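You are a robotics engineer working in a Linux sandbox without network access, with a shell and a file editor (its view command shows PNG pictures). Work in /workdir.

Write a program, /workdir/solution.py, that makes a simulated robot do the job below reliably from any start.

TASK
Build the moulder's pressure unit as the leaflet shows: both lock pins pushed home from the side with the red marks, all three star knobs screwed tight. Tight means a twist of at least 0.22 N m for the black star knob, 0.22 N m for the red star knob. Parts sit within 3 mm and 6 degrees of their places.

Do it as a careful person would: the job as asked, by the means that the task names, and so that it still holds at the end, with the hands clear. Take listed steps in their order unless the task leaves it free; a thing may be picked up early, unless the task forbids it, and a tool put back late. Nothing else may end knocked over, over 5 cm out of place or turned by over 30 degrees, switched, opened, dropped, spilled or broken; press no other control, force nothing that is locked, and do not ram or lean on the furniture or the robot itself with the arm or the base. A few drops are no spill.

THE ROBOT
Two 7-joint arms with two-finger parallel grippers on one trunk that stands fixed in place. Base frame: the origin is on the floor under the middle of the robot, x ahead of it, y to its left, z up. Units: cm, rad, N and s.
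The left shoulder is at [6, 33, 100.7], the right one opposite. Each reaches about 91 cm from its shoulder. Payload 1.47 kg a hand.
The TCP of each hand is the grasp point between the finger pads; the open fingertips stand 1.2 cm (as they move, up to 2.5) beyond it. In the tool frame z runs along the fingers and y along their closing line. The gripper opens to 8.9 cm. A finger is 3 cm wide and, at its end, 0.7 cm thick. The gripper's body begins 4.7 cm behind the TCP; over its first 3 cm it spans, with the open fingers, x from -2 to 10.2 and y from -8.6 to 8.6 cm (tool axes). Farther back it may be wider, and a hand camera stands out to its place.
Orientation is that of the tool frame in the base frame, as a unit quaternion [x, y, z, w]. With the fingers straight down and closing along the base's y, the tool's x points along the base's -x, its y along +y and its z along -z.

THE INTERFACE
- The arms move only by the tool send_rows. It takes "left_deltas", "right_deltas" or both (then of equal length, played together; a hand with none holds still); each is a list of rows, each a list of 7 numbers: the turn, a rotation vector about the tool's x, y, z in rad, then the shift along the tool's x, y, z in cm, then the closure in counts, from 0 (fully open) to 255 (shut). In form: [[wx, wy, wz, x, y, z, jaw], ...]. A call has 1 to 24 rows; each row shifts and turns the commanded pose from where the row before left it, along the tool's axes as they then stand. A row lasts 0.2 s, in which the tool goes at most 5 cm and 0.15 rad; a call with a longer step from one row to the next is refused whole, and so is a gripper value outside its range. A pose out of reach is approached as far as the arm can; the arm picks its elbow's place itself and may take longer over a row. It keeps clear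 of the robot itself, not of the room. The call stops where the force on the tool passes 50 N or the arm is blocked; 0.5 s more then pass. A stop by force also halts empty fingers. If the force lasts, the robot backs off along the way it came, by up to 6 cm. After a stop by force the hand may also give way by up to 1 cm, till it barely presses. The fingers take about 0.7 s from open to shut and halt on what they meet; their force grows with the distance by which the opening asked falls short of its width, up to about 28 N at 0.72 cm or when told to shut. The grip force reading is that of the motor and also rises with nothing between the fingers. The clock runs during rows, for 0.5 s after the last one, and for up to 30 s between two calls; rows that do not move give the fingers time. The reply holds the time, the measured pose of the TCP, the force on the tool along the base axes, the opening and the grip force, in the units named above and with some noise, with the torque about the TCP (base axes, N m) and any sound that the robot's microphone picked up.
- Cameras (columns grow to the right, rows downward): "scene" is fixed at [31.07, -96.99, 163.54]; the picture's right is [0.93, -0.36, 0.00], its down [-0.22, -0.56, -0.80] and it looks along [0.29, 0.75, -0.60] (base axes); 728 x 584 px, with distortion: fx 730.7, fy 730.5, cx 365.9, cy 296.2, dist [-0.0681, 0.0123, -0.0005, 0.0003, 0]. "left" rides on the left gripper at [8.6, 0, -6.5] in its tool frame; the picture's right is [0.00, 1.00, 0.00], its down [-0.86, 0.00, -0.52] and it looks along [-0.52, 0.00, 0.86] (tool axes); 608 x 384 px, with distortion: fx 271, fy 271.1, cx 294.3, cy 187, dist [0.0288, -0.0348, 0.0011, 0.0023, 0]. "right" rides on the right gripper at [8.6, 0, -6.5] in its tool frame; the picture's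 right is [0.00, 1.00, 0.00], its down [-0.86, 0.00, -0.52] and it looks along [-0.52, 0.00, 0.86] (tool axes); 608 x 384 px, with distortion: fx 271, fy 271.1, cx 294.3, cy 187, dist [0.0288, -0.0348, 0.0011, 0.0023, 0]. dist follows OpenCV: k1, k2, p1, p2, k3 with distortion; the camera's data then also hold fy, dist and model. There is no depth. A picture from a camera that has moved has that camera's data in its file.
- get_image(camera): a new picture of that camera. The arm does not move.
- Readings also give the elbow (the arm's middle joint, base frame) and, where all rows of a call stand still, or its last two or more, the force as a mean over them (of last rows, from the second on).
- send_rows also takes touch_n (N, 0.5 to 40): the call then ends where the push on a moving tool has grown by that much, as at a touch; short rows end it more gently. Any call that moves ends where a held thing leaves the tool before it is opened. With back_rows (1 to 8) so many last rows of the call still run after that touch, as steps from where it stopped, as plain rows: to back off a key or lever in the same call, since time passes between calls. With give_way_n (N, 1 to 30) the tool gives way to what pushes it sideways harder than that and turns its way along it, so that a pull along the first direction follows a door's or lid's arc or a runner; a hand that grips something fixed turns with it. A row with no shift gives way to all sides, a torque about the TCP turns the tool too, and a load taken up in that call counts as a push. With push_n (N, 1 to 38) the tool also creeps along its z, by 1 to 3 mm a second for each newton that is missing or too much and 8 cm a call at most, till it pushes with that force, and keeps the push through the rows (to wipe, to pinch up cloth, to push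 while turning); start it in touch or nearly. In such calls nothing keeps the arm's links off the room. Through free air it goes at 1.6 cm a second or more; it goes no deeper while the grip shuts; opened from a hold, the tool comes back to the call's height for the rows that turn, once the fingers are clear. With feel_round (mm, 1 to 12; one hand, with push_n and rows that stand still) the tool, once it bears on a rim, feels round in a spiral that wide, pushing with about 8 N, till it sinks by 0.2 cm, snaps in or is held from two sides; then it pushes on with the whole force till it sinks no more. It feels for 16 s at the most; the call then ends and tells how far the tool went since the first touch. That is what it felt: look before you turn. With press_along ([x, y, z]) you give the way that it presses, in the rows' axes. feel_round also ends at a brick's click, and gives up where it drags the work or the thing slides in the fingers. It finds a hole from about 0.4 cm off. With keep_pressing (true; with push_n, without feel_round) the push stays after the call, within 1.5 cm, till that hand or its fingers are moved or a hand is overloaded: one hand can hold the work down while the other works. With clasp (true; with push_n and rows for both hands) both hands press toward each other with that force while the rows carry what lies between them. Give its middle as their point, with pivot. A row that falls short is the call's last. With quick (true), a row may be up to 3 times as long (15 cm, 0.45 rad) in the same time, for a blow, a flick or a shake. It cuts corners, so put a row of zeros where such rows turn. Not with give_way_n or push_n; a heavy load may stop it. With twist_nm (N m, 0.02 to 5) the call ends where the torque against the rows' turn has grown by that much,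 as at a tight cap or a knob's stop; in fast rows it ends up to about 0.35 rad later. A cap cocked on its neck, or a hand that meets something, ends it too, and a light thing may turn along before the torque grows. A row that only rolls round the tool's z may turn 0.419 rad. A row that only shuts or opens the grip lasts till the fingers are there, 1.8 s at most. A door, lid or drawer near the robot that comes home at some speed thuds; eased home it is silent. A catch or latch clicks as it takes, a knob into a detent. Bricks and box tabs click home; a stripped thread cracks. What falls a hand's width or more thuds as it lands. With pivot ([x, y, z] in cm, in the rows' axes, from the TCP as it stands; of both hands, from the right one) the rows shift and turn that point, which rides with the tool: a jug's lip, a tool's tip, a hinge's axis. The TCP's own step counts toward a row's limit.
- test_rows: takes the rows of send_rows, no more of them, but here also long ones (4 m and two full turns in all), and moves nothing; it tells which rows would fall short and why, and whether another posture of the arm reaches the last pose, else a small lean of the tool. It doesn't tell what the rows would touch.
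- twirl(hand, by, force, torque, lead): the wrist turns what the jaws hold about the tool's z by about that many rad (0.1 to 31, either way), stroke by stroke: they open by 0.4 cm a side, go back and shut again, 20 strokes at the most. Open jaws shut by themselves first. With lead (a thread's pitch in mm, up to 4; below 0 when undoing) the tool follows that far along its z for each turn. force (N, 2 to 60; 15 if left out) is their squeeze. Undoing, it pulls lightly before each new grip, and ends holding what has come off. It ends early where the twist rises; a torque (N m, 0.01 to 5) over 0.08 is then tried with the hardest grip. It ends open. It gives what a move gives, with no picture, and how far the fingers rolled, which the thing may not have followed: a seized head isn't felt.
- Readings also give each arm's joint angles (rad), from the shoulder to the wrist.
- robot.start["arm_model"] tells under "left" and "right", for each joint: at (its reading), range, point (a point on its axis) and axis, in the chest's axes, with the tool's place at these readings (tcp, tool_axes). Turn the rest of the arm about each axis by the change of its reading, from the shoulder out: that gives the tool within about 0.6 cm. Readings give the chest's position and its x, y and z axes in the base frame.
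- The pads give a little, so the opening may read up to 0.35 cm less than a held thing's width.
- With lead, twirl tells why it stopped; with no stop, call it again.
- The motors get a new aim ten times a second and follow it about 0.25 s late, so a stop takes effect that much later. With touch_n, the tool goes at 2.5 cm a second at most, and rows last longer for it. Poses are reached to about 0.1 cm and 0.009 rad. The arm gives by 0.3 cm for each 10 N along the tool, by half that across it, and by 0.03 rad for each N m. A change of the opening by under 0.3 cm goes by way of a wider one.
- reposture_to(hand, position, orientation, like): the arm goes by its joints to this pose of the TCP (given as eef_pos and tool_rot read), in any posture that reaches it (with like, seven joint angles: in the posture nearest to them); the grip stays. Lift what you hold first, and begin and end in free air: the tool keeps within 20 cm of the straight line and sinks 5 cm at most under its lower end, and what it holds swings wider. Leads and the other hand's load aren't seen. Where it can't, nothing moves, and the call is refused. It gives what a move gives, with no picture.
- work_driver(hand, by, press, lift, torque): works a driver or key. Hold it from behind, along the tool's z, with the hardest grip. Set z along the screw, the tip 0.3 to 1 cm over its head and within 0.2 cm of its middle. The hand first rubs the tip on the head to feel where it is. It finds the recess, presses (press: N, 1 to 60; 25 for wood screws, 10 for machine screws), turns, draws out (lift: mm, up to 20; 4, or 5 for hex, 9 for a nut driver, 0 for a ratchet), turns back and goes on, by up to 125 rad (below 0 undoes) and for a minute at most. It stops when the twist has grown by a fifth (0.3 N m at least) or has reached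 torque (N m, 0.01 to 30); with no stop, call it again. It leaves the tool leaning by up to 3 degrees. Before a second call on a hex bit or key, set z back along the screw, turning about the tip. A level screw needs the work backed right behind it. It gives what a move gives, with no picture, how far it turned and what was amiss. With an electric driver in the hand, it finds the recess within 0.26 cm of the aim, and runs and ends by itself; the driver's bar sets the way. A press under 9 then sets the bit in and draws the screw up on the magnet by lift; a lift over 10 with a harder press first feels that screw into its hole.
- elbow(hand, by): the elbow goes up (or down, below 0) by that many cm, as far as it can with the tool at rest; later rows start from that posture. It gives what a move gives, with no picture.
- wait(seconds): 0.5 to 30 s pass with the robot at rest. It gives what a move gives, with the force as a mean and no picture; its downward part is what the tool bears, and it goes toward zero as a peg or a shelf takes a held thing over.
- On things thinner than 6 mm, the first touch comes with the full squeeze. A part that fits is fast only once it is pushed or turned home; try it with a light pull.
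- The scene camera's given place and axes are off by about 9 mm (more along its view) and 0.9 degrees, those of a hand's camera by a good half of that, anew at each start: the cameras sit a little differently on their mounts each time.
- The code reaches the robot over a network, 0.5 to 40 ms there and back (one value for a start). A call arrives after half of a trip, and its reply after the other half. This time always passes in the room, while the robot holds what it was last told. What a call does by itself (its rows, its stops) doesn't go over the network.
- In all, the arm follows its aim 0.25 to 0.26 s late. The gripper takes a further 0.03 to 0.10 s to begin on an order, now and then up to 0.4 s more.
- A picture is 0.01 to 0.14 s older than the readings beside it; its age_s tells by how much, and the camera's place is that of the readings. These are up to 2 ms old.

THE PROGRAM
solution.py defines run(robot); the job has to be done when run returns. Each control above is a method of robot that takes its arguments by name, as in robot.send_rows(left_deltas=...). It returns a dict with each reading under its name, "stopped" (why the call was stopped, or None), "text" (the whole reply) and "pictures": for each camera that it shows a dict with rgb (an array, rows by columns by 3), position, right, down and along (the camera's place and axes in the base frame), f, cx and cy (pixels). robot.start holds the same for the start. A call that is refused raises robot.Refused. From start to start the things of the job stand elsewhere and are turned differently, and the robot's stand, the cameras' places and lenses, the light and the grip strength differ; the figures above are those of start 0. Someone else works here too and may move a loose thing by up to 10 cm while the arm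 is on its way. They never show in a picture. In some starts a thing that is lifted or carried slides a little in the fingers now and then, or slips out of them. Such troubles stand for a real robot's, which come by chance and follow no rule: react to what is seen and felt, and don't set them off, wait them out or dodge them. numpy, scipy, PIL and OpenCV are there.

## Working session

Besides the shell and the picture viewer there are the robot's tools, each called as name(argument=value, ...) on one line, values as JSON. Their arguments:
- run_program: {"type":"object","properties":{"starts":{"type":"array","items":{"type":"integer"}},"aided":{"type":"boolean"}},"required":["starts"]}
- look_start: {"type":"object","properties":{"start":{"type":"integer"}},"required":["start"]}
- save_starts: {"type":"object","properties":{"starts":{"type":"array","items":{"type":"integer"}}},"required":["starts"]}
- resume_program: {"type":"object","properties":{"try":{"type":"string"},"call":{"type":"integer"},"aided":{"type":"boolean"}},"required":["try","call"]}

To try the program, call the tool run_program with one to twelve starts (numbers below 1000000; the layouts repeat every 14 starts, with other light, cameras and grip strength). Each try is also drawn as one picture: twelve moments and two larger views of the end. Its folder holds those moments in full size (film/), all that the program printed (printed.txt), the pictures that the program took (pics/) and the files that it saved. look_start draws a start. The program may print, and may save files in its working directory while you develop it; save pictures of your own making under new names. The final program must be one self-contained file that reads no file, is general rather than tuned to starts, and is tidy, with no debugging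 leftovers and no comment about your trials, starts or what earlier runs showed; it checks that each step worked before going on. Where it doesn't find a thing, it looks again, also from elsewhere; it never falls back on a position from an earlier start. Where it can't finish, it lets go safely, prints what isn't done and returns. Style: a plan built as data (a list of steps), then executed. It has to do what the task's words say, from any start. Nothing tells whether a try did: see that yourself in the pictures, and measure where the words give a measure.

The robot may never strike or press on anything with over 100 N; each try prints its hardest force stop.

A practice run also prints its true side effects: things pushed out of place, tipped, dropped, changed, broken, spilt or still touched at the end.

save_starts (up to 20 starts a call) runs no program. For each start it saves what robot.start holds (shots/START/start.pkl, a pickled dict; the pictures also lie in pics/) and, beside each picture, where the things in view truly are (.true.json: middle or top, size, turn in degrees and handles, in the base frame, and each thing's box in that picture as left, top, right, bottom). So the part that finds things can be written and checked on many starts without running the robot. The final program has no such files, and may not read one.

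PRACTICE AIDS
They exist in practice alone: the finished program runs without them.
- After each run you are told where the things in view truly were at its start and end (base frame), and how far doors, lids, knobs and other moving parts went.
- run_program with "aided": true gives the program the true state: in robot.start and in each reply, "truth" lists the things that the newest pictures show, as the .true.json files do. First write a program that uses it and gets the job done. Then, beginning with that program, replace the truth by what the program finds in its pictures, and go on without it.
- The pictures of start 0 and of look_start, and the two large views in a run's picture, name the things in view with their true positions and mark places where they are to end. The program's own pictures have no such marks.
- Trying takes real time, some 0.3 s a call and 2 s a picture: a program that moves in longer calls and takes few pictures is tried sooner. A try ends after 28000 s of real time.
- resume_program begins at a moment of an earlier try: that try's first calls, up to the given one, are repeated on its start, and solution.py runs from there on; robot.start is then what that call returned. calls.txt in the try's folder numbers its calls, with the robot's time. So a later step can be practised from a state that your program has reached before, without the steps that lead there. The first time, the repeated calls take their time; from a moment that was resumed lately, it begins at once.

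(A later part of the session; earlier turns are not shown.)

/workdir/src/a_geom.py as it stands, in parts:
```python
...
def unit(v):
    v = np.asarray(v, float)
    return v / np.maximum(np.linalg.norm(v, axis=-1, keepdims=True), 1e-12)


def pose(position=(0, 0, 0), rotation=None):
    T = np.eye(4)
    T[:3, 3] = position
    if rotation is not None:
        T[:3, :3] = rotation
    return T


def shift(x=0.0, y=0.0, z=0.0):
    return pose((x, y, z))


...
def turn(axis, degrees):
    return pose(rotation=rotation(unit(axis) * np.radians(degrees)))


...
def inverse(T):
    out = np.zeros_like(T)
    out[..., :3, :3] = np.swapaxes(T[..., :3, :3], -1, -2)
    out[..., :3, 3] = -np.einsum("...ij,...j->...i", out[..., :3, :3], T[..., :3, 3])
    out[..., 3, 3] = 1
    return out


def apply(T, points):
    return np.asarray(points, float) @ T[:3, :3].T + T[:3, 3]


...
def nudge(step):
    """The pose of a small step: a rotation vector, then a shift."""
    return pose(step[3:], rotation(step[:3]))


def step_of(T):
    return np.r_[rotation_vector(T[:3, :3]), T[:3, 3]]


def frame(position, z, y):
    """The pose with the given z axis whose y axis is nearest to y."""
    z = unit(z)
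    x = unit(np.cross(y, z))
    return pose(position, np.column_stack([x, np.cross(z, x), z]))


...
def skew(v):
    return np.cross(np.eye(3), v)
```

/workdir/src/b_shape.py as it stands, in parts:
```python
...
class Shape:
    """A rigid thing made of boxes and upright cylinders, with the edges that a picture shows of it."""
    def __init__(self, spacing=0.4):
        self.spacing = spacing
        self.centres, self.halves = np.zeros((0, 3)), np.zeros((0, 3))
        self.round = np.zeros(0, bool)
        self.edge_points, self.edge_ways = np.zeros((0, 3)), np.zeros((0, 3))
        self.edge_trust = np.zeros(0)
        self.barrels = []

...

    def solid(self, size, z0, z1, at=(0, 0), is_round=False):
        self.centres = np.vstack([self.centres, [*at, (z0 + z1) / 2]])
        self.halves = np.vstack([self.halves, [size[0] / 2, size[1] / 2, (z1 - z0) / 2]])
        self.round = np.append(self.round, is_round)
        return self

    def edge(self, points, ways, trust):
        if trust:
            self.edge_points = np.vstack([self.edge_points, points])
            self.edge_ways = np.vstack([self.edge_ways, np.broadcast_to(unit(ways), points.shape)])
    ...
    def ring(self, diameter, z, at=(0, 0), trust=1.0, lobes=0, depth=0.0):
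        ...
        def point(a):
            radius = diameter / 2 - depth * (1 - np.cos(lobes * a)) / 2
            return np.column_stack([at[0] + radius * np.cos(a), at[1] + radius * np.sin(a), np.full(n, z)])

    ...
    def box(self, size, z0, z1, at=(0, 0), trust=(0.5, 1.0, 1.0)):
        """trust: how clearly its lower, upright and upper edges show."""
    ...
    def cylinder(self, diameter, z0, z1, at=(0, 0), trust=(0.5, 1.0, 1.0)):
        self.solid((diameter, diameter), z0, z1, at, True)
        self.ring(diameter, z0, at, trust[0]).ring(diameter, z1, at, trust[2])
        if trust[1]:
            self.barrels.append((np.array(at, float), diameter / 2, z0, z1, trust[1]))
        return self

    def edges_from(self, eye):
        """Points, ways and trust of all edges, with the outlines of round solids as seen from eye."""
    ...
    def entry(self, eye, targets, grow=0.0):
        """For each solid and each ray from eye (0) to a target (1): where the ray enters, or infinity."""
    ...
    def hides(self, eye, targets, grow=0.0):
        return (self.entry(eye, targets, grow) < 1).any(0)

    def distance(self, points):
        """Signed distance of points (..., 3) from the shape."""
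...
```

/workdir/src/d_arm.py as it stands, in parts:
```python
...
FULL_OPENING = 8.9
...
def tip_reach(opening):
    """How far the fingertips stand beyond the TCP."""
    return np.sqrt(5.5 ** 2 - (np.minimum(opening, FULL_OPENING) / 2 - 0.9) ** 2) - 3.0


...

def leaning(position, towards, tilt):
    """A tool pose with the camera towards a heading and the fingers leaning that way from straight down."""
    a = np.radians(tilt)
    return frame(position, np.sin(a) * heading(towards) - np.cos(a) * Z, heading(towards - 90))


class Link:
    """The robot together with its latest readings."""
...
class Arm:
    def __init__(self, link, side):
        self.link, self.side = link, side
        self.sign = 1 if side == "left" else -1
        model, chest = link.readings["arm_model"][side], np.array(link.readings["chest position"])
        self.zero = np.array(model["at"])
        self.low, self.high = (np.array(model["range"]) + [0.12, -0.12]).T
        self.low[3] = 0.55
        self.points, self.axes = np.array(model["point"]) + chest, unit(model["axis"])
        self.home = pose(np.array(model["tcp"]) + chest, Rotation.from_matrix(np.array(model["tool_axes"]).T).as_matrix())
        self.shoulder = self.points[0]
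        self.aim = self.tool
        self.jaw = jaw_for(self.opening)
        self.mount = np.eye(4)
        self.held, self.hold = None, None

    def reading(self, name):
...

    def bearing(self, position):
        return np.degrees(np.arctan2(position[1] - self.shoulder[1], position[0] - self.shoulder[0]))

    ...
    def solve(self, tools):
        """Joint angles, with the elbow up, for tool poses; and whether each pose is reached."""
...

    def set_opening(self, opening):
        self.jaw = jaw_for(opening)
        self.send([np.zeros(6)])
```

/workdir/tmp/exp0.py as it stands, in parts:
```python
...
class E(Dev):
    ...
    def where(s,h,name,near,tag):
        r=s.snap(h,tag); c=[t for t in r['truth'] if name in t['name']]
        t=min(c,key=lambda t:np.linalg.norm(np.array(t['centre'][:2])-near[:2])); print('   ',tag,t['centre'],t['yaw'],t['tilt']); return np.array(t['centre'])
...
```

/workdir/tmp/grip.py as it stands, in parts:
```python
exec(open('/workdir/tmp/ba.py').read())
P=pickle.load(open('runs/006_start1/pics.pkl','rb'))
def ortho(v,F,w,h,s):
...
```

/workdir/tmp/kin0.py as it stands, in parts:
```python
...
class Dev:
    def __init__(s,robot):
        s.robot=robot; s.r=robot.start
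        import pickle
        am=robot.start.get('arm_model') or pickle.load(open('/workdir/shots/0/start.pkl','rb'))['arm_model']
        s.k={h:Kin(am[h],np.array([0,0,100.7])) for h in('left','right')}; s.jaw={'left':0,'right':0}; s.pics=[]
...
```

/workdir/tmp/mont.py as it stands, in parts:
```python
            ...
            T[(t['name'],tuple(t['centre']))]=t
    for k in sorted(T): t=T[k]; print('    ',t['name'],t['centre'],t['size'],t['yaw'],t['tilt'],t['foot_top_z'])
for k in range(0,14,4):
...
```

View /workdir/tmp/a.png

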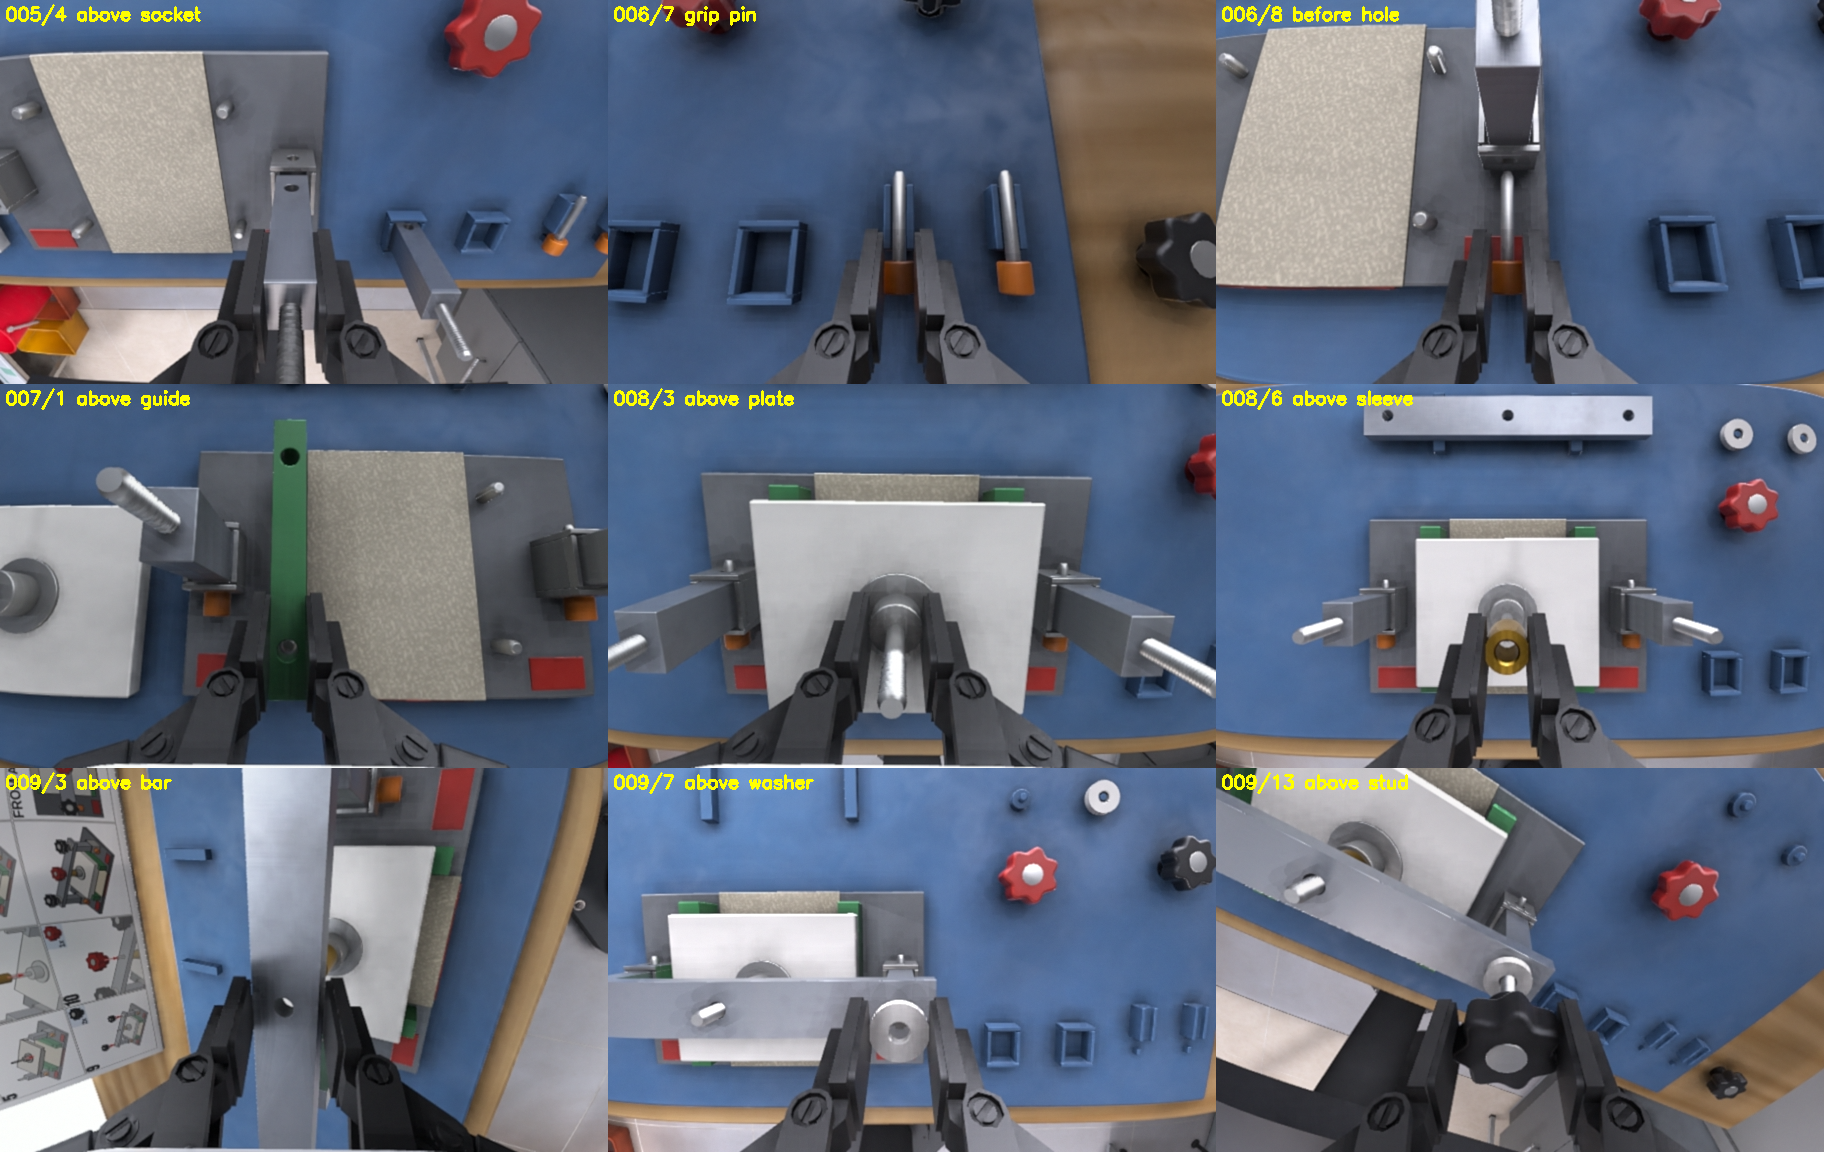

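```bash
cd /workdir
python3 - <<'E'
import re
s=open('/workdir/src/b_shape.py').read()
s=s.replace('''        self.round = np.zeros(0, bool)
''','''        self.round = np.zeros(0, bool)
        self.colours, self.brush = [], None
''')
s=s.replace('''    def solid(self, size''','''    def paint(self, colour):
        self.brush = colour
        return self

    def solid(self, size''')
s=s.replace('''        self.round = np.append(self.round, is_round)
        return self
''','''        self.round = np.append(self.round, is_round)
        self.colours.append(self.brush)
        self.low, self.high = (self.centres - self.halves).min(0), (self.centres + self.halves).max(0)
        self.middle, self.radius = (self.low + self.high) / 2, np.linalg.norm(self.high - self.low) / 2
        return self
''')
s=s.rstrip('\n')+'''

    def skin(self, spacing):
        """Points all over the shape's surface."""
        found = []
        for centre, half, is_round in zip(self.centres, self.halves, self.round):
            grid = np.stack(np.meshgrid(*[np.linspace(-1, 1, int(2 * h / spacing) + 2) for h in half]), -1).reshape(-1, 3)
            grid = grid[np.abs(grid).max(1) == 1]
            if is_round:
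                grid[:, :2] = unit(grid[:, :2]) * np.abs(grid[:, :2]).max(1, keepdims=True)
            found.append(centre + grid * half)
        found = np.vstack(found)
        return found[self.distance(found) > -0.02]
'''
open('/workdir/src/b_shape.py','w').write(s)
E
cat > src/c_parts.py <<'E'

# ---------------------------------------------------------------- the parts (cm, origin under their middle)

TABLE_TOP, BOARD_TOP = 74.0, 75.0
BED_TOP, SOCKET_TOP, SOCKET_FACE, SOCKET_X, PIN_HEIGHT = 1.3, 4.0, 1.75, 10.0, 2.65
DOWEL_X, DOWEL_Y, DOWEL_TOP = 5.95, 4.5, 2.8
SHOULDER, UPRIGHT_TOP = 7.5, 10.5
PLATE_HEIGHT, BOSS_TOP, PLATE_TOP = 2.9, 3.55, 8.4
PIN_HEAD, PIN_LENGTH = 1.23, 5.4
BAR_THICKNESS, WASHER_THICKNESS = 1.0, 0.5
KNOB_HUB, KNOB_TOP, KNOB_LEAD_IN, KNOB_THREAD = 1.35, 2.6, 0.75, 0.75


def board_shape():
    s = Shape(1.5).paint("blue").box((80, 33), -1, 0, trust=(0, 0, 1))
    for x in (19.0, 25.5):
        s.solid((3.0, 3.8), 0, 1.0, (x, -10))
    for x in (31.5, 36.5):
        s.solid((1.3, 3.0), 0, 1.2, (x, -8))
    for x in (20.0, 26.5):
        s.solid((1.6, 1.6), 0, 0.7, (x, 11), True).solid((0.6, 0.6), 0, 1.3, (x, 11), True)
    for x in (-6.0, 6.0):
        s.solid((0.8, 4.0), 0, 1.0, (x, 12))
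    return s


def pad_shape():
    return Shape(0.5).paint("beige").box((9.97, 15.05), 0, 1.48, trust=(0, 0, 1.5))


def bed_shape():
    s = pad_shape().paint("grey").solid((24, 14.97), 0, BED_TOP)
    for side in (-1, 1):
        corners = [(5 * side, -7.485), (12 * side, -7.485), (12 * side, 7.485), (5 * side, 7.485)]
        for a, b in zip(corners, corners[1:]):
            s.line((*a, BED_TOP), (*b, BED_TOP), 0.4)
        s.paint("red").box((3.42, 1.79), 1.0, 1.34, (9.52 * side, -6.14), (0, 0, 1.5))
        s.paint(None).box((2.69, 2 * SOCKET_FACE), BED_TOP, SOCKET_TOP, (SOCKET_X * side, 0), (0.3, 0.5, 0.5))
        for y in (-DOWEL_Y, DOWEL_Y):
            s.cylinder(0.68, BED_TOP, DOWEL_TOP, (DOWEL_X * side, y), (0, 0.5, 0))
    return s


def upright_shape():
    s = Shape().paint("slate").box((1.8, 2.6), 0, SHOULDER, trust=(0.3, 1, 1))
    return s.paint("steel").cylinder(0.8, SHOULDER, UPRIGHT_TOP, trust=(0, 0.7, 0.3))


def pin_shape():
    s = Shape(0.25).paint("orange").cylinder(1.4, 0, PIN_HEAD, trust=(1, 1, 1))
    return s.paint("steel").cylinder(0.56, PIN_HEAD, PIN_LENGTH - 0.1, trust=(0, 0.7, 0.3))


def guide_shape():
    s = Shape().paint("green").box((1.6, 13), 0, 2.18)
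    for y, z in itertools.product((-DOWEL_Y, DOWEL_Y), (0, 2.18)):
        s.ring(0.82, z, (0, y))
    return s


def plate_shape():
    s = Shape().paint("white").box((13.6, 11), 0.66, 1.75, trust=(1, 1, 1)).box((10.3, 11), 0, 0.66, trust=(0.5, 0.5, 0))
    s.paint(None).cylinder(4.5, 1.7, 1.84, trust=(0, 0, 1)).cylinder(2.37, 1.75, BOSS_TOP, trust=(0, 0.7, 0.5))
    return s.cylinder(0.75, BOSS_TOP, PLATE_TOP, trust=(0, 0.7, 0.3))


def sleeve_shape():
    return Shape(0.25).paint("brass").cylinder(1.8, 0, 2.28, trust=(0.8, 1, 0.8)).ring(0.84, 0, trust=0.5).ring(0.84, 2.28, trust=0.5)


def bar_shape():
    s = Shape(0.5).paint("silver").box((24, 3.23), 0, BAR_THICKNESS)
    for x, z in itertools.product((-SOCKET_X, 0, SOCKET_X), (0, BAR_THICKNESS)):
        s.ring(0.88, z, (x, 0))
    return s


def washer_shape():
    return Shape(0.25).paint("white").cylinder(2.6, 0, WASHER_THICKNESS).ring(0.87, 0).ring(0.87, WASHER_THICKNESS)


def knob_shape(colour):
    s = Shape(0.25).paint(colour).solid((3.7, 3.7), KNOB_HUB, KNOB_TOP, is_round=True)
    s.ring(4.3, KNOB_TOP, lobes=7, depth=0.42).ring(4.3, KNOB_HUB, trust=0.6, lobes=7, depth=0.42)
    s.cylinder(2.0, 0, KNOB_HUB, trust=(0.7, 0.7, 0))
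    return s.paint("steel").cylinder(1.6, KNOB_TOP - 0.1, 2.75, trust=(0, 0, 1.5))
E
cat > src/e_vision.py <<'E'

# ---------------------------------------------------------------- seeing

CAMERA = frame((8.6, 0, -6.46), (-0.516, 0, 0.8565), (-1, 0, 0))


class Body:
    """A thing with a pose, in the room or on the body or hand that carries it."""

    def __init__(self, kind, local, parent=None):
        self.kind, self.local, self.parent = kind, local, parent

    def pose_in(self, view=None):
        return self.local if self.parent is None else self.parent.pose_in(view) @ self.local

    def rides_on(self, other):
        return self is other or isinstance(self.parent, Body) and self.parent.rides_on(other)

    def attach(self, parent):
        place = self.pose_in()
        self.parent, self.local = parent, place if parent is None else inverse(parent.pose_in()) @ place

    def slack(self, degrees, cm, about=None):
        """How far the pose may be off: turns about and shifts along the axes of a frame (else the room's)."""
        place = self.pose_in()
        T = inverse(place) @ (pose(place[:3, 3]) if about is None else about)
        R = T[:3, :3]
        return np.block([[R, np.zeros((3, 3))], [skew(T[:3, 3]) @ R, R]]) * np.r_[np.radians(degrees), cm]


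class View:
    """A picture from a hand's camera."""

    def __init__(self, picture, arm):
        self.arm = arm
        axes = Rotation.from_matrix(np.column_stack([picture["right"], picture["down"], picture["along"]])).as_matrix()
        self.tool = pose(picture["position"], axes) @ inverse(CAMERA)
        self.focal = np.array([picture["f"], picture.get("fy", picture["f"])])
        self.centre = np.array([picture["cx"], picture["cy"]])
        self.dist = np.array(picture.get("dist", np.zeros(5)), float)
        self.image = cv2.GaussianBlur(picture["rgb"].astype(np.float32), (0, 0), 0.6)
        self.size = np.array(self.image.shape[1::-1])
        self.fingers = finger_shape(arm.opening)

    @property
    def camera(self):
        return self.arm.camera.pose_in(self)

    def pixels(self, seen):
        """Pixels of points given in the camera's frame."""
        k1, k2, p1, p2 = self.dist[:4]
        flat = np.clip(seen[..., :2] / np.maximum(seen[..., 2:], 0.1), -1.5, 1.5)
        x, y = flat[..., 0], flat[..., 1]
        square = x * x + y * y
        radial = 1 + square * (k1 + k2 * np.minimum(square, 1.8))
        bent = np.stack([x * radial + 2 * p1 * x * y + p2 * (square + 2 * x * x),
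                         y * radial + 2 * p2 * x * y + p1 * (square + 2 * y * y)], -1)
        return bent * self.focal + self.centre

    def project(self, points, border=0):
        """Pixels of points in the room, and which of them lie in the picture."""
        seen = apply(inverse(self.camera), points)
        pixels = self.pixels(seen)
        return pixels, (seen[..., 2] > 2) & ((pixels >= border) & (pixels <= self.size - 1 - border)).all(-1)

    def rays(self, pixels):
        matrix = np.array([[self.focal[0], 0, self.centre[0]], [0, self.focal[1], self.centre[1]], [0, 0, 1]])
        flat = cv2.undistortPoints(np.reshape(pixels, (-1, 1, 2)).astype(float), matrix, self.dist)[:, 0]
        return unit(np.column_stack([flat, np.ones(len(flat))])) @ self.camera[:3, :3].T

    def hidden(self, points, bodies, own=None):
        """Which points lie behind the fingers or the bodies."""
        eye = self.camera[:3, 3]
        covered = np.zeros(len(points), bool)
        ways = unit(points - eye)
        for shape, T, grow in [(self.fingers, self.tool, 0.1)] + [(b.kind.shape, b.pose_in(self), -0.03 if b is own else 0.06) for b in bodies]:
            offset = apply(T, shape.middle) - eye
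            near = np.flatnonzero(~covered & (offset @ offset - (ways @ offset) ** 2 < (shape.radius + 0.2) ** 2))
            if len(near):
                back = inverse(T)
                covered[near] = shape.hides(apply(back, eye), apply(back, points[near]), grow)
        return covered

    def edges(self, body, bodies):
        """The body's edges that show: points in the room, pixels, normals in the picture, trust, and the
        change of each edge's place (pixels along its normal) with a shift of its point."""
        T, camera = body.pose_in(self), self.camera
        points, ways, trust = body.kind.shape.edges_from(apply(inverse(T), camera[:3, 3]))
        points, ways = apply(T, points), ways @ T[:3, :3].T
        keep = np.flatnonzero(self.project(points, 5)[1])
        keep = keep[~self.hidden(points[keep], {body, *bodies}, body)]
        seen = apply(inverse(camera), points[keep])
        pixels = self.pixels(seen)
        flow = (self.pixels(seen[:, None] + 1e-3 * camera[:3, :3]) - pixels[:, None]) / 1e-3
        normals = unit(np.einsum("ni,nij->nj", ways[keep], flow))[:, ::-1] * [-1, 1]
        return points[keep], pixels, normals, trust[keep], np.einsum("nij,nj->ni", flow, normals)

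    def contrast(self, pixels, normals, reach):
        """The strength of edges across each normal, every half pixel out to reach on both sides."""
        steps = np.arange(-reach - 1, reach + 1.1, 0.5)
        line = pixels[:, None] + steps[:, None] * normals[:, None]
        along = (normals[:, ::-1] * [1, -1])[:, None]
        colours = sum(cv2.remap(self.image, (line + k * along).astype(np.float32), None, cv2.INTER_CUBIC,
                                borderMode=cv2.BORDER_REPLICATE) for k in (-1, 0, 1)) / 3
        return np.linalg.norm(colours[:, 2:] - colours[:, :-2], axis=-1)


def nearest_edges(contrast, reach):
    """Offset (pixels) and strength of the likeliest edge in each row of contrast."""
    steps = np.arange(-reach, reach + 0.1, 0.5)
    before, here, after = contrast[:, :-2], contrast[:, 1:-1], contrast[:, 2:]
    merit = (here >= after) * (here > before) * np.sqrt(here) * np.exp(-(steps / reach) ** 2)
    pick = np.arange(len(merit)), merit.argmax(1)
    offsets = steps[pick[1]] + 0.25 * (before[pick] - after[pick]) / np.minimum(before[pick] - 2 * here[pick] + after[pick], -1e-6)
    found = merit.max(1) > 0
    return np.where(found, offsets, reach), here[pick] * found


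def best_jump(J, trust, contrast, reach, state):
    """The step, tried at random, that brings the most edges onto contrast."""
    merit = ndimage.gaussian_filter1d(contrast / (contrast + 20), 1.0, axis=1)
    merit -= merit.mean(1, keepdims=True)
    merit[:, [0, -1]] = 0
    spread = np.linalg.cholesky(np.linalg.inv(np.eye(len(state)) + 8 * J.T @ J / (len(J) * reach ** 2)))
    random, best = np.random.default_rng(0), np.zeros(len(state))
    for size in (1.0, 0.7, 0.4, 0.2):
        trials = best + size * random.normal(size=(300, len(state))) @ spread.T
        trials[0] = best
        columns = np.clip(np.rint(2 * (trials @ J.T + reach) + 1).astype(int), 0, merit.shape[1] - 1)
        best = trials[np.argmax(merit[np.arange(len(J)), columns] @ trust - 0.5 * ((trials + state) ** 2).sum(1))]
    return best


def fit(views, seen, slacks, bodies=(), jumps=(), reaches=(3, 2, 1.5, 1.5)):
    """Move the bodies (or cameras) in slacks till the edges of the seen bodies lie on those in the views."""
    expected, state = [body.local for body in slacks], np.zeros(6 * len(slacks))
    for stage, reach in enumerate((*jumps, *reaches)):
        rows, trusts, contrasts = [], [], []
        for view, body in itertools.product(views, seen):
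            points, pixels, normals, trust, gradient = view.edges(body, bodies)
            if len(points) < 5:
                continue
            J = np.zeros((len(points), len(state)))
            for k, (free, slack) in enumerate(slacks.items()):
                sign = body.rides_on(free) - (free is view.arm.camera)
                if sign:
                    T = free.pose_in(view)
                    local = gradient @ T[:3, :3]
                    J[:, 6 * k:6 * k + 6] = sign * np.hstack([np.cross(apply(inverse(T), points), local), local]) @ slack
            rows.append(J)
            trusts.append(trust)
            contrasts.append(view.contrast(pixels, normals, reach))
        if not rows:
            return
        J, trust, contrast = np.vstack(rows), np.concatenate(trusts), np.vstack(contrasts)
        if stage < len(jumps):
            state += best_jump(J, trust, contrast, reach, state)
        else:
            offsets, strength = nearest_edges(contrast, reach)
            weights = trust ** 2 * np.clip((strength - 3) / 15, 0, 1) / (1 + (offsets / (0.6 * reach)) ** 2) ** 2
            state += np.linalg.solve(J.T @ (J * weights[:, None]) + np.eye(len(state)), J.T @ (weights * offsets) - state)
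        for k, (free, slack) in enumerate(slacks.items()):
            free.local = expected[k] @ nudge(slack @ state[6 * k:6 * k + 6])
E
python3 - <<'E'
s=open('/workdir/src/d_arm.py').read()
s=s.replace('''def leaning(''','''def finger_shape(opening):
    """The fingers and their links, in the tool's frame."""
    s, tip, half = Shape(), tip_reach(opening), opening / 2
    knee_y, knee_z = np.interp(opening, [0, FULL_OPENING], [6.1, 8.7]), np.interp(opening, [0, FULL_OPENING], [-4.9, -7.8])
    spans = [(3.0, half, half + 0.75, tip), (3.0, half, half + 1.6, tip - 1.7)]
    for share in (0.33, 0.66, 1.0):
        spans.append((3.6, half, half + 1.6 + share * (knee_y - half - 1.6), tip - 3.6 + share * (knee_z - tip + 4.6)))
    for (width, inner, outer, end), side in itertools.product(spans, (-1, 1)):
        s.solid((width, outer - inner), end - 3.5, end, (0, side * (inner + outer) / 2))
    return s


def leaning(''')
s=s.replace("        self.mount = np.eye(4)\n        self.held, self.hold = None, None\n","        self.camera = Body(None, CAMERA, self)\n        self.held = None\n")
s=s.replace('''    def bearing(self''','''    def pose_in(self, view=None):
        return view.tool if view is not None and view.arm is self else self.tool

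    def bearing(self''')
open('/workdir/src/d_arm.py','w').write(s)
E
cat > tmp/dev.py <<'E'
import pickle,sys,glob,time,os
os.environ.setdefault('OMP_NUM_THREADS','1')
for f in sorted(glob.glob('/workdir/src/*.py')): exec(compile(open(f).read(),f,'exec'))
np.set_printoptions(precision=2,suppress=True,linewidth=170)
RUNS={int(r.split('start')[1])%14:r for r in sorted(glob.glob('/workdir/runs/01[34]_start*'))}
START0=pickle.load(open('/workdir/shots/0/start.pkl','rb'))
class FakeRobot:
    start=START0
    class Refused(Exception): pass
def arms():
    link=Link(FakeRobot()); return link,{s:Arm(link,s) for s in('left','right')}
def load(run,link=None,A=None):
    if A is None: link,A=arms()
    P=pickle.load(open(run+'/pics.pkl','rb')); V=[]
    for p in P:
        if p['cam'] not in A: V.append(None); continue
        link.readings[p['cam']+'_opening']=p['open'+p['cam']]
        v=View(p,A[p['cam']]); v.tag=p['tag']; v.p=p; V.append(v)
    truth={}
    for p in P:
        for t in p.get('truth') or []: truth[t['name'],tuple(np.round(t['centre']))]=t
    return A,V,list(truth.values())
def draw(v,seen,bodies=(),s=2):
    im=cv2.resize(v.p['rgb'][...,::-1],None,fx=s,fy=s,interpolation=cv2.INTER_CUBIC)
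    for b in seen:
        for u in v.edges(b,bodies)[1]: cv2.circle(im,tuple(np.round(((u+.5)*s-.5)*16).astype(int)),14,(0,255,255),-1,cv2.LINE_AA,4)
    return im
def sheet(ims,cols=3,out='/workdir/tmp/a.png'):
    ims=list(ims)
    while len(ims)%cols: ims.append(ims[0]*0)
    cv2.imwrite(out,np.vstack([np.hstack(ims[i:i+cols]) for i in range(0,len(ims),cols)]))
E
cat > tmp/t1.py <<'E'
exec(open('/workdir/tmp/dev.py').read())
from types import SimpleNamespace as NS
pad,bedk=NS(shape=pad_shape()),NS(shape=bed_shape())
M={}
for L,run in sorted(RUNS.items()):
    A,V,truth=load(run); t=[t for t in truth if 'bed' in t['name']][0]
    T0=pose([*t['centre'][:2],75])@turn(Z,t['yaw'])@shift(0,0.1,0)
    for s,a in A.items():
        t0=time.time()
        vs=[v for v in V if v.arm is a and v.tag in('bed','survey') and np.linalg.norm(v.camera[:3,3]-T0[:3,3])<42]
        b=Body(pad,T0@nudge([0,0,0.03,0.4,-0.4,0]))
        fit(vs,[b],{a.camera:a.camera.slack([.7]*3,[.6]*3),b:b.slack([0,0,3],[1,1,0])},reaches=(20,14,8,5,3))
        b.kind=bedk
        fit(vs,[b],{a.camera:a.camera.slack([.7]*3,[.6]*3),b:b.slack([0.1,0.1,3],[1,1,0.3])},reaches=(3,2,1.5,1.5,1.5))
        e=step_of(inverse(CAMERA)@a.camera.local); d=step_of(inverse(T0)@b.local); M[L,s]=a.camera.local
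        res=[]
        for v in vs:
            _,px,n,tr,_=v.edges(b,[])
            if len(px)>50: o,g=nearest_edges(v.contrast(px,n,3),3); res.append(np.median(np.abs(o[tr>1])))
        print(L,s[0],len(vs),'mount',np.degrees(e[:3]),e[3:],'bed',np.degrees(d[:3]),d[3:],'res',np.array(res),'%.1fs'%(time.time()-t0))
pickle.dump(M,open('/workdir/tmp/mounts.pkl','wb'))
E
export OMP_NUM_THREADS=1 OPENBLAS_NUM_THREADS=1; python3 tmp/t1.py
```

```text
0 l 6 mount [-0.06 -0.51 -0.11] [-0.18 -0.56  0.41] bed [-0.07  0.    0.25] [-0.01 -0.04  0.  ] res [0.14 0.17 0.12 0.12 0.21 0.19] 0.5s
0 r 6 mount [-0.06  0.02  0.1 ] [-0.01 -0.11  0.21] bed [-0.08  0.05  0.26] [ 0.03 -0.1  -0.02] res [0.13 0.11 0.11 0.16 0.14 0.1 ] 0.4s
1 l 6 mount [ 0.09 -0.2   0.28] [-0.19 -0.38 -0.03] bed [ 0.03  0.01 -0.09] [-0.03  0.   -0.05] res [0.15 0.15 0.15 0.08 0.1  0.07] 0.4s
1 r 6 mount [-0.14  0.33 -0.07] [-0.18  0.51  0.21] bed [ 0.01 -0.05  0.02] [-0.05  0.06 -0.01] res [0.16 0.09 0.07 0.09 0.07 0.13] 0.4s
2 l 6 mount [-0.1   0.76  0.86] [-0.34  0.27 -0.15] bed [ 0.1   0.02 -0.03] [ 0.05 -0.   -0.05] res [0.11 0.11 0.12 0.13 0.14 0.1 ] 0.4s
2 r 6 mount [-0.51 -0.3  -0.07] [ 0.34 -0.32  0.03] bed [ 0.03  0.04 -0.01] [0.03 0.02 0.02] res [0.13 0.13 0.11 0.13 0.13 0.12] 0.4s
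3 l 6 mount [-0.15 -0.21 -0.44] [0.17 0.35 0.01] bed [-0.06  0.04  0.27] [-0.04  0.03 -0.06] res [0.2  0.21 0.26 0.22 0.23 0.18] 0.4s
3 r 6 mount [-0.2  -0.11 -0.59] [ 0.43 -0.09  0.29] bed [0.1  0.05 0.23] [-0.01 -0.02 -0.01] res [0.23 0.38 0.24 0.19 0.2  0.21] 0.4s
4 l 6 mount [ 0.06  0.01 -0.41] [-0.21  0.06  0.49] bed [ 0.04 -0.02 -0.46] [ 0.02  0.05 -0.04] res [0.14 0.09 0.14 0.19 0.15 0.13] 0.3s
4 r 6 mount [-0.12  0.37 -0.14] [0.31 0.14 0.36] bed [ 0.   -0.   -0.52] [ 0.   -0.01 -0.01] res [0.14 0.11 0.14 0.15 0.16 0.11] 0.4s
5 l 6 mount [ 0.07 -0.14 -0.59] [ 0.32 -0.16 -1.24] bed [-0.01  0.09  0.19] [ 0.03 -0.02 -0.  ] res [0.2  0.3  0.21 0.29 0.23 0.22] 0.4s
5 r 5 mount [ 0.05  0.51 -0.95] [-0.24  0.3  -0.44] bed [-0.09 -0.05  0.23] [-0.   -0.01 -0.08] res [0.23 0.39 0.25 0.23 0.26] 0.3s
6 l 8 mount [0.33 0.06 0.34] [ 0.05 -0.02 -0.09] bed [-0.01  0.04 -0.37] [-0.05  0.02  0.  ] res [0.14 0.11 0.14 0.11 0.07 0.1  0.08 0.06] 0.5s
6 r 3 mount [-0.4   0.15 -0.31] [ 0.04 -0.37  0.42] bed [ 0.    0.01 -0.25] [-0.08  0.02 -0.03] res [0.06 0.05 0.1 ] 0.2s
7 l 6 mount [-0.05 -0.2   0.13] [-0.15 -0.2  -0.04] bed [ 0.03 -0.02  0.54] [ 0.04 -0.01 -0.05] res [0.13 0.14 0.17 0.12 0.15 0.1 ] 0.4s
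7 r 6 mount [-0.44  0.    0.2 ] [ 0.02  0.14 -0.22] bed [ 0.06 -0.08  0.59] [ 0.05 -0.07 -0.01] res [0.18 0.16 0.17 0.16 0.12 0.14] 0.4s
8 l 6 mount [-0.13 -0.45  0.55] [-0.09 -0.28  0.16] bed [ 0.05 -0.03 -0.37] [-0.03  0.04 -0.02] res [0.14 0.17 0.12 0.09 0.11 0.09] 0.4s
8 r 6 mount [-0.33  0.28 -0.19] [ 0.38  0.33 -0.06] bed [ 0.06 -0.04 -0.33] [-0.    0.06 -0.04] res [0.12 0.11 0.1  0.13 0.07 0.12] 0.4s
9 l 6 mount [-0.92 -0.45 -0.52] [-0.3  -0.55 -0.89] bed [ 0.04  0.07 -0.  ] [ 0.02  0.04 -0.04] res [0.12 0.12 0.12 0.13 0.12 0.08] 0.3s
9 r 6 mount [-0.13 -0.11 -0.12] [0.63 0.32 0.76] bed [0.05 0.04 0.02] [-0.01  0.05 -0.03] res [0.1  0.17 0.13 0.2  0.14 0.06] 0.4s
10 l 6 mount [-0.5   0.02  0.26] [ 0.18  0.1  -0.07] bed [-0.08 -0.02 -0.43] [-0.01 -0.   -0.04] res [0.18 0.09 0.1  0.11 0.11 0.11] 0.3s
10 r 3 mount [-0.45 -0.11  0.2 ] [ 0.06 -0.08 -0.08] bed [ 0.03 -0.01 -0.28] [-0.18  0.05 -0.24] res [0.12 0.09 0.1 ] 0.2s
11 l 6 mount [ 0.2  -0.06  0.1 ] [-0.07  0.08  0.69] bed [ 0.01  0.   -0.32] [-0.06  0.03 -0.03] res [0.16 0.3  0.29 0.29 0.27 0.27] 0.3s
11 r 6 mount [ 0.26  0.04 -0.27] [ 0.23  0.13 -0.4 ] bed [ 0.12 -0.05 -0.14] [-0.   -0.02 -0.08] res [0.21 0.31 0.26 0.19 0.24 0.25] 0.4s
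12 l 6 mount [-0.14 -0.24  0.36] [0.15 0.29 0.16] bed [ 0.1   0.03 -0.05] [-0.03  0.04  0.01] res [0.13 0.11 0.09 0.11 0.13 0.12] 0.4s
12 r 5 mount [-0.54 -0.75  0.43] [ 0.28  0.62 -0.63] bed [ 0.06  0.09 -0.01] [ 0.02  0.01 -0.07] res [0.14 0.14 0.1  0.16 0.12] 0.3s
13 l 6 mount [ 0.33  0.46 -0.68] [0.02 0.52 0.42] bed [ 0.07 -0.02 -0.03] [ 0.03  0.02 -0.03] res [0.1  0.15 0.11 0.09 0.07 0.08] 0.4s
13 r 6 mount [0.32 0.11 0.41] [0.17 0.38 0.08] bed [ 0.05 -0.05  0.08] [-0.03  0.02 -0.03] res [0.12 0.12 0.1  0.17 0.12 0.07] 0.4s
```

```bash
cd /workdir; cat > tmp/t2.py <<'E'
exec(open('/workdir/tmp/dev.py').read())
from types import SimpleNamespace as NS
M=pickle.load(open('tmp/mounts.pkl','rb'))
SH={'moulder bed':bed_shape(),'side guide':guide_shape(),'bridge upright':upright_shape(),'lock pin':pin_shape(),'nylon washer':washer_shape(),'pressure plate':plate_shape(),'gap sleeve':sleeve_shape(),'bridge bar':bar_shape(),'black star knob':knob_shape('black'),'red star knob':knob_shape('red'),'blue parts board':board_shape(),'table':Shape().paint('wood').solid((36,104),-1,0)}
def tpose(t):
    n=t['name']; c=t['centre']
    if 'pin' in n: return pose(c)@turn(Z,t['yaw']+90)@turn(Y,90)@shift(0,0,-2.67)
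    if t['tilt']: return None
    if 'board' in n: return pose([*c[:2],75])@turn(Z,t['yaw'])
    return pose([*c[:2],t['foot_top_z'][0]])@turn(Z,t['yaw'])@shift(0,0.1*('bed' in n),0)
data={}
for L,run in sorted(RUNS.items()):
    A,V,truth=load(run)
    for s in A: A[s].camera.local=M[L,s]
    B=[(t['name'],tpose(t)) for t in truth if t['name'] in SH]; B=[b for b in B if b[1] is not None]+[('table',shift(69,9.5,74))]
    for vi,v in enumerate(V):
        px=np.stack(np.meshgrid(np.arange(0,608,2),np.arange(0,384,2)),-1); eye=v.camera[:3,3]; tg=eye+100*v.rays(px)
        best=np.full(len(tg),np.inf); lab=np.full(len(tg),-1); names=[]
        for sh,T,n in [(v.fingers,v.tool,'finger')]+[(SH[n],T,n) for n,T in B]:
            I=inverse(T); o=apply(T,sh.middle)-eye; w=unit(tg-eye); k=np.flatnonzero(o@o-(w@o)**2<sh.radius**2+1)
            if not len(k): continue
            e=sh.entry(apply(I,eye),apply(I,tg[k]),0.1*(n=='finger')); m=e.min(0); j=e.argmin(0); u=m<best[k]
            ids=[]
            for c in sh.colours:
                if (n,c) not in names: names.append((n,c))
                ids.append(names.index((n,c)))
            best[k[u]]=m[u]; lab[k[u]]=np.array(ids)[j[u]]
        lab=lab.reshape(px.shape[:2]); im=v.image[::2,::2]
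        for i,n in enumerate(names):
            m=ndimage.binary_erosion(lab==i)&(best.reshape(lab.shape)<0.45)
            if m.sum()>2: data[L,v.arm.side,vi,n]=im[m][np.random.default_rng(0).permutation(m.sum())[:400]]
pickle.dump(data,open('tmp/colours.pkl','wb'))
for L in range(14):
    for s in('left','right'):
        b=np.array([np.median(d,0) for k,d in data.items() if k[:2]==(L,s) and k[3]==('blue parts board','blue')])
        print(L,s[0],np.round(np.median(b,0)),'G per view',np.round(b[:8,1]).astype(int),'sd chroma',np.log(b/b[:,1:2]).std(0)[[0,2]])
E
python3 tmp/t2.py
```

```text
0 l [ 73.  95. 122.] G per view [ 93 106  93 103  97  91  98  90] sd chroma [0.01 0.  ]
0 r [ 72.  85. 103.] G per view [86 81 93 81 89 81 86 82] sd chroma [0.01 0.  ]
1 l [ 70. 102. 147.] G per view [105 102 109  94  92  91 102 109] sd chroma [0.01 0.01]
1 r [ 78. 110. 154.] G per view [107 102 105 121 109 115 110 116] sd chroma [0.01 0.  ]
2 l [ 73.  95. 134.] G per view [ 99  94  97 111  95  92  91  92] sd chroma [0.01 0.  ]
2 r [ 68.  90. 123.] G per view [89 91 81 79 93 86 94 90] sd chroma [0.01 0.01]
3 l [ 64.  83. 105.] G per view [81 84 83 79 95 83 84 83] sd chroma [0.01 0.01]
3 r [ 77. 100. 128.] G per view [ 93 100 105 110 101  93 102  98] sd chroma [0.01 0.01]
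4 l [ 81. 105. 139.] G per view [110 111 106  97 104 106  93 105] sd chroma [0.01 0.01]
4 r [ 67.  90. 121.] G per view [86 98 91 95 80 89 90 90] sd chroma [0. 0.]
5 l [ 68. 100. 145.] G per view [ 99 114 100  99 110  95 106  95] sd chroma [0.01 0.01]
5 r [ 72. 116. 172.] G per view [117 112 116 116 114 116 110 115] sd chroma [0.01 0.01]
6 l [ 91. 122. 164.] G per view [136 113 117 119 126 123 141 121] sd chroma [0.01 0.01]
6 r [ 94. 126. 168.] G per view [119 128 126 109 140  99 126] sd chroma [0.02 0.02]
7 l [ 72.  99. 132.] G per view [101  98 101 102 100  95  95  91] sd chroma [0.01 0.01]
7 r [ 55.  80. 110.] G per view [80 79 85 90 74 77 84 79] sd chroma [0.01 0.01]
8 l [ 67. 101. 146.] G per view [ 99 101 103 101 105  96  97 106] sd chroma [0.01 0.01]
8 r [ 71.  96. 136.] G per view [ 97 107  96  96  92  99  96  95] sd chroma [0.01 0.01]
9 l [ 86. 112. 150.] G per view [110 118 114 115 104 103 110 120] sd chroma [0.   0.01]
9 r [ 73.  93. 124.] G per view [ 93 105  94  91  96 100  94  92] sd chroma [0.01 0.  ]
10 l [ 78. 106. 153.] G per view [103 101 115 111 102 110 112 106] sd chroma [0.01 0.01]
10 r [ 83. 111. 157.] G per view [101 113 104 113  99 114 111] sd chroma [0.01 0.  ]
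11 l [ 69.  96. 128.] G per view [101  95  96  96 101  97  94  85] sd chroma [0.01 0.01]
11 r [ 67.  91. 121.] G per view [86 91 86 93 99 88 92 92] sd chroma [0. 0.]
12 l [ 70.  97. 132.] G per view [107  97  96  94  98  94  99  98] sd chroma [0.01 0.01]
12 r [ 61.  82. 112.] G per view [87 82 79 90 79 82 94 87] sd chroma [0.01 0.01]
13 l [ 77. 100. 128.] G per view [109 102  99  98  99 110 104 100] sd chroma [0.01 0.01]
13 r [ 79. 100. 126.] G per view [105 100  97  92 100 120 110 100] sd chroma [0.01 0.01]
```

```bash
cd /workdir; cat > tmp/t3.py <<'E'
import pickle,numpy as np,cv2
np.set_printoptions(precision=2,suppress=True,linewidth=170)
data=pickle.load(open('tmp/colours.pkl','rb'))
ref={}
for k,d in data.items():
    if k[3]==('blue parts board','blue'): ref.setdefault(k[:2],[]).append(np.median(d,0))
ref={k:np.median(v,0) for k,v in ref.items()}
F={}
for k,d in data.items():
    c=np.log(np.maximum(d,0)*np.array([73,100,135])/ref[k[:2]]+8)
    F.setdefault(k[3],{}).setdefault(k[:2],[]).append(np.column_stack([c[:,0]-c[:,1],c[:,2]-c[:,1],c.mean(1)]))
im=np.full((900,1800,3),255,'u1'); rng=np.random.default_rng(1)
for n,f in F.items():
    a=np.vstack([np.vstack(x) for x in f.values()]); med=np.array([np.median(np.vstack(x),0) for x in f.values()])
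    print(str(n).ljust(36),' | '.join(str(np.percentile(a[:,j],[3,15,50,85,97])) for j in range(3)),' between',med.std(0))
E
python3 tmp/t3.py
```

```text
('finger', None)                     [-0.3  -0.06 -0.02  0.02  0.15] | [-0.21 -0.01  0.03  0.08  0.28] | [3.38 3.74 4.26 4.91 5.3 ]  between [0.01 0.01 0.1 ]
('moulder bed', 'beige')             [-0.    0.    0.02  0.04  0.05] | [-0.1  -0.09 -0.08 -0.07 -0.05] | [5.1  5.17 5.24 5.3  5.35]  between [0.01 0.01 0.02]
('moulder bed', 'grey')              [-0.11 -0.06 -0.04 -0.02 -0.01] | [0.02 0.03 0.05 0.06 0.14] | [4.1  4.57 4.72 4.83 4.92]  between [0.01 0.01 0.05]
('moulder bed', 'red')               [0.64 0.81 0.94 1.04 1.08] | [-0.1  -0.07 -0.05 -0.01  0.03] | [4.32 4.4  4.49 4.61 4.73]  between [0.07 0.02 0.07]
('moulder bed', None)                [-0.17 -0.06 -0.03 -0.    0.02] | [-0.03 -0.01  0.02  0.05  0.18] | [3.58 3.94 4.4  4.95 5.24]  between [0.01 0.01 0.07]
('side guide', 'green')              [-0.8  -0.71 -0.61 -0.51 -0.41] | [-0.47 -0.43 -0.37 -0.3  -0.22] | [3.63 3.97 4.54 4.7  4.79]  between [0.05 0.04 0.16]
('pressure plate', 'white')          [-0.05 -0.03 -0.01  0.01  0.02] | [-0.03 -0.02 -0.01  0.01  0.04] | [4.69 5.27 5.37 5.45 5.51]  between [0.02 0.01 0.04]
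('pressure plate', None)             [-0.06 -0.04 -0.02  0.    0.01] | [-0.03 -0.02  0.    0.03  0.05] | [4.39 4.59 4.81 5.06 5.4 ]  between [0.01 0.01 0.08]
('bridge bar', 'silver')             [-0.15 -0.09 -0.06 -0.03 -0.01] | [0.02 0.04 0.08 0.11 0.2 ] | [4.17 4.67 5.17 5.32 5.43]  between [0.02 0.02 0.1 ]
('blue parts board', 'blue')         [-0.34 -0.31 -0.29 -0.26 -0.22] | [0.23 0.26 0.28 0.3  0.31] | [4.13 4.51 4.68 4.78 4.87]  between [0.01 0.01 0.01]
('table', 'wood')                    [0.14 0.16 0.19 0.22 0.24] | [-0.4  -0.37 -0.32 -0.29 -0.22] | [4.34 4.59 4.79 4.96 5.06]  between [0.02 0.02 0.06]
('bridge upright', 'slate')          [-0.23 -0.2  -0.14 -0.05 -0.02] | [0.04 0.07 0.18 0.23 0.26] | [4.14 4.26 4.43 4.8  5.01]  between [0.03 0.02 0.07]
('bridge upright', 'steel')          [-0.07 -0.04 -0.02  0.01  0.04] | [-0.06 -0.02  0.01  0.04  0.06] | [4.63 4.81 5.08 5.44 5.57]  between [0.02 0.02 0.12]
('nylon washer', 'white')            [-0.05 -0.03 -0.02  0.01  0.03] | [-0.04 -0.02  0.    0.02  0.05] | [4.74 5.2  5.36 5.45 5.51]  between [0.02 0.02 0.06]
('gap sleeve', 'brass')              [-0.15 -0.09  0.16  0.28  0.45] | [-1.38 -0.94 -0.69 -0.45 -0.18] | [3.15 3.64 4.05 4.75 5.1 ]  between [0.1  0.1  0.27]
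('black star knob', 'black')         [-0.19 -0.08 -0.03  0.    0.05] | [-0.02  0.02  0.05  0.12  0.23] | [3.34 3.74 4.07 4.29 4.5 ]  between [0.03 0.04 0.14]
('black star knob', 'steel')         [-0.07 -0.05 -0.03  0.    0.02] | [-0.03 -0.01  0.01  0.05  0.07] | [4.72 4.86 5.02 5.29 5.44]  between [0.02 0.02 0.14]
('lock pin', 'steel')                [-0.08 -0.06 -0.04  0.    0.06] | [-0.03  0.    0.03  0.06  0.08] | [4.63 4.79 5.   5.26 5.41]  between [0.02 0.02 0.15]
('lock pin', 'orange')               [0.41 0.47 0.51 0.53 0.55] | [-0.97 -0.88 -0.76 -0.61 -0.46] | [4.31 4.5  4.69 4.83 4.93]  between [0.02 0.07 0.07]
('red star knob', 'red')             [0.51 0.75 0.92 1.05 1.16] | [-0.16 -0.07 -0.02  0.03  0.12] | [3.82 4.11 4.49 4.66 4.87]  between [0.09 0.03 0.14]
('red star knob', 'steel')           [-0.07 -0.04 -0.02  0.05  0.17] | [-0.01 -0.    0.02  0.05  0.06] | [4.65 4.8  5.07 5.35 5.51]  between [0.03 0.02 0.19]
```

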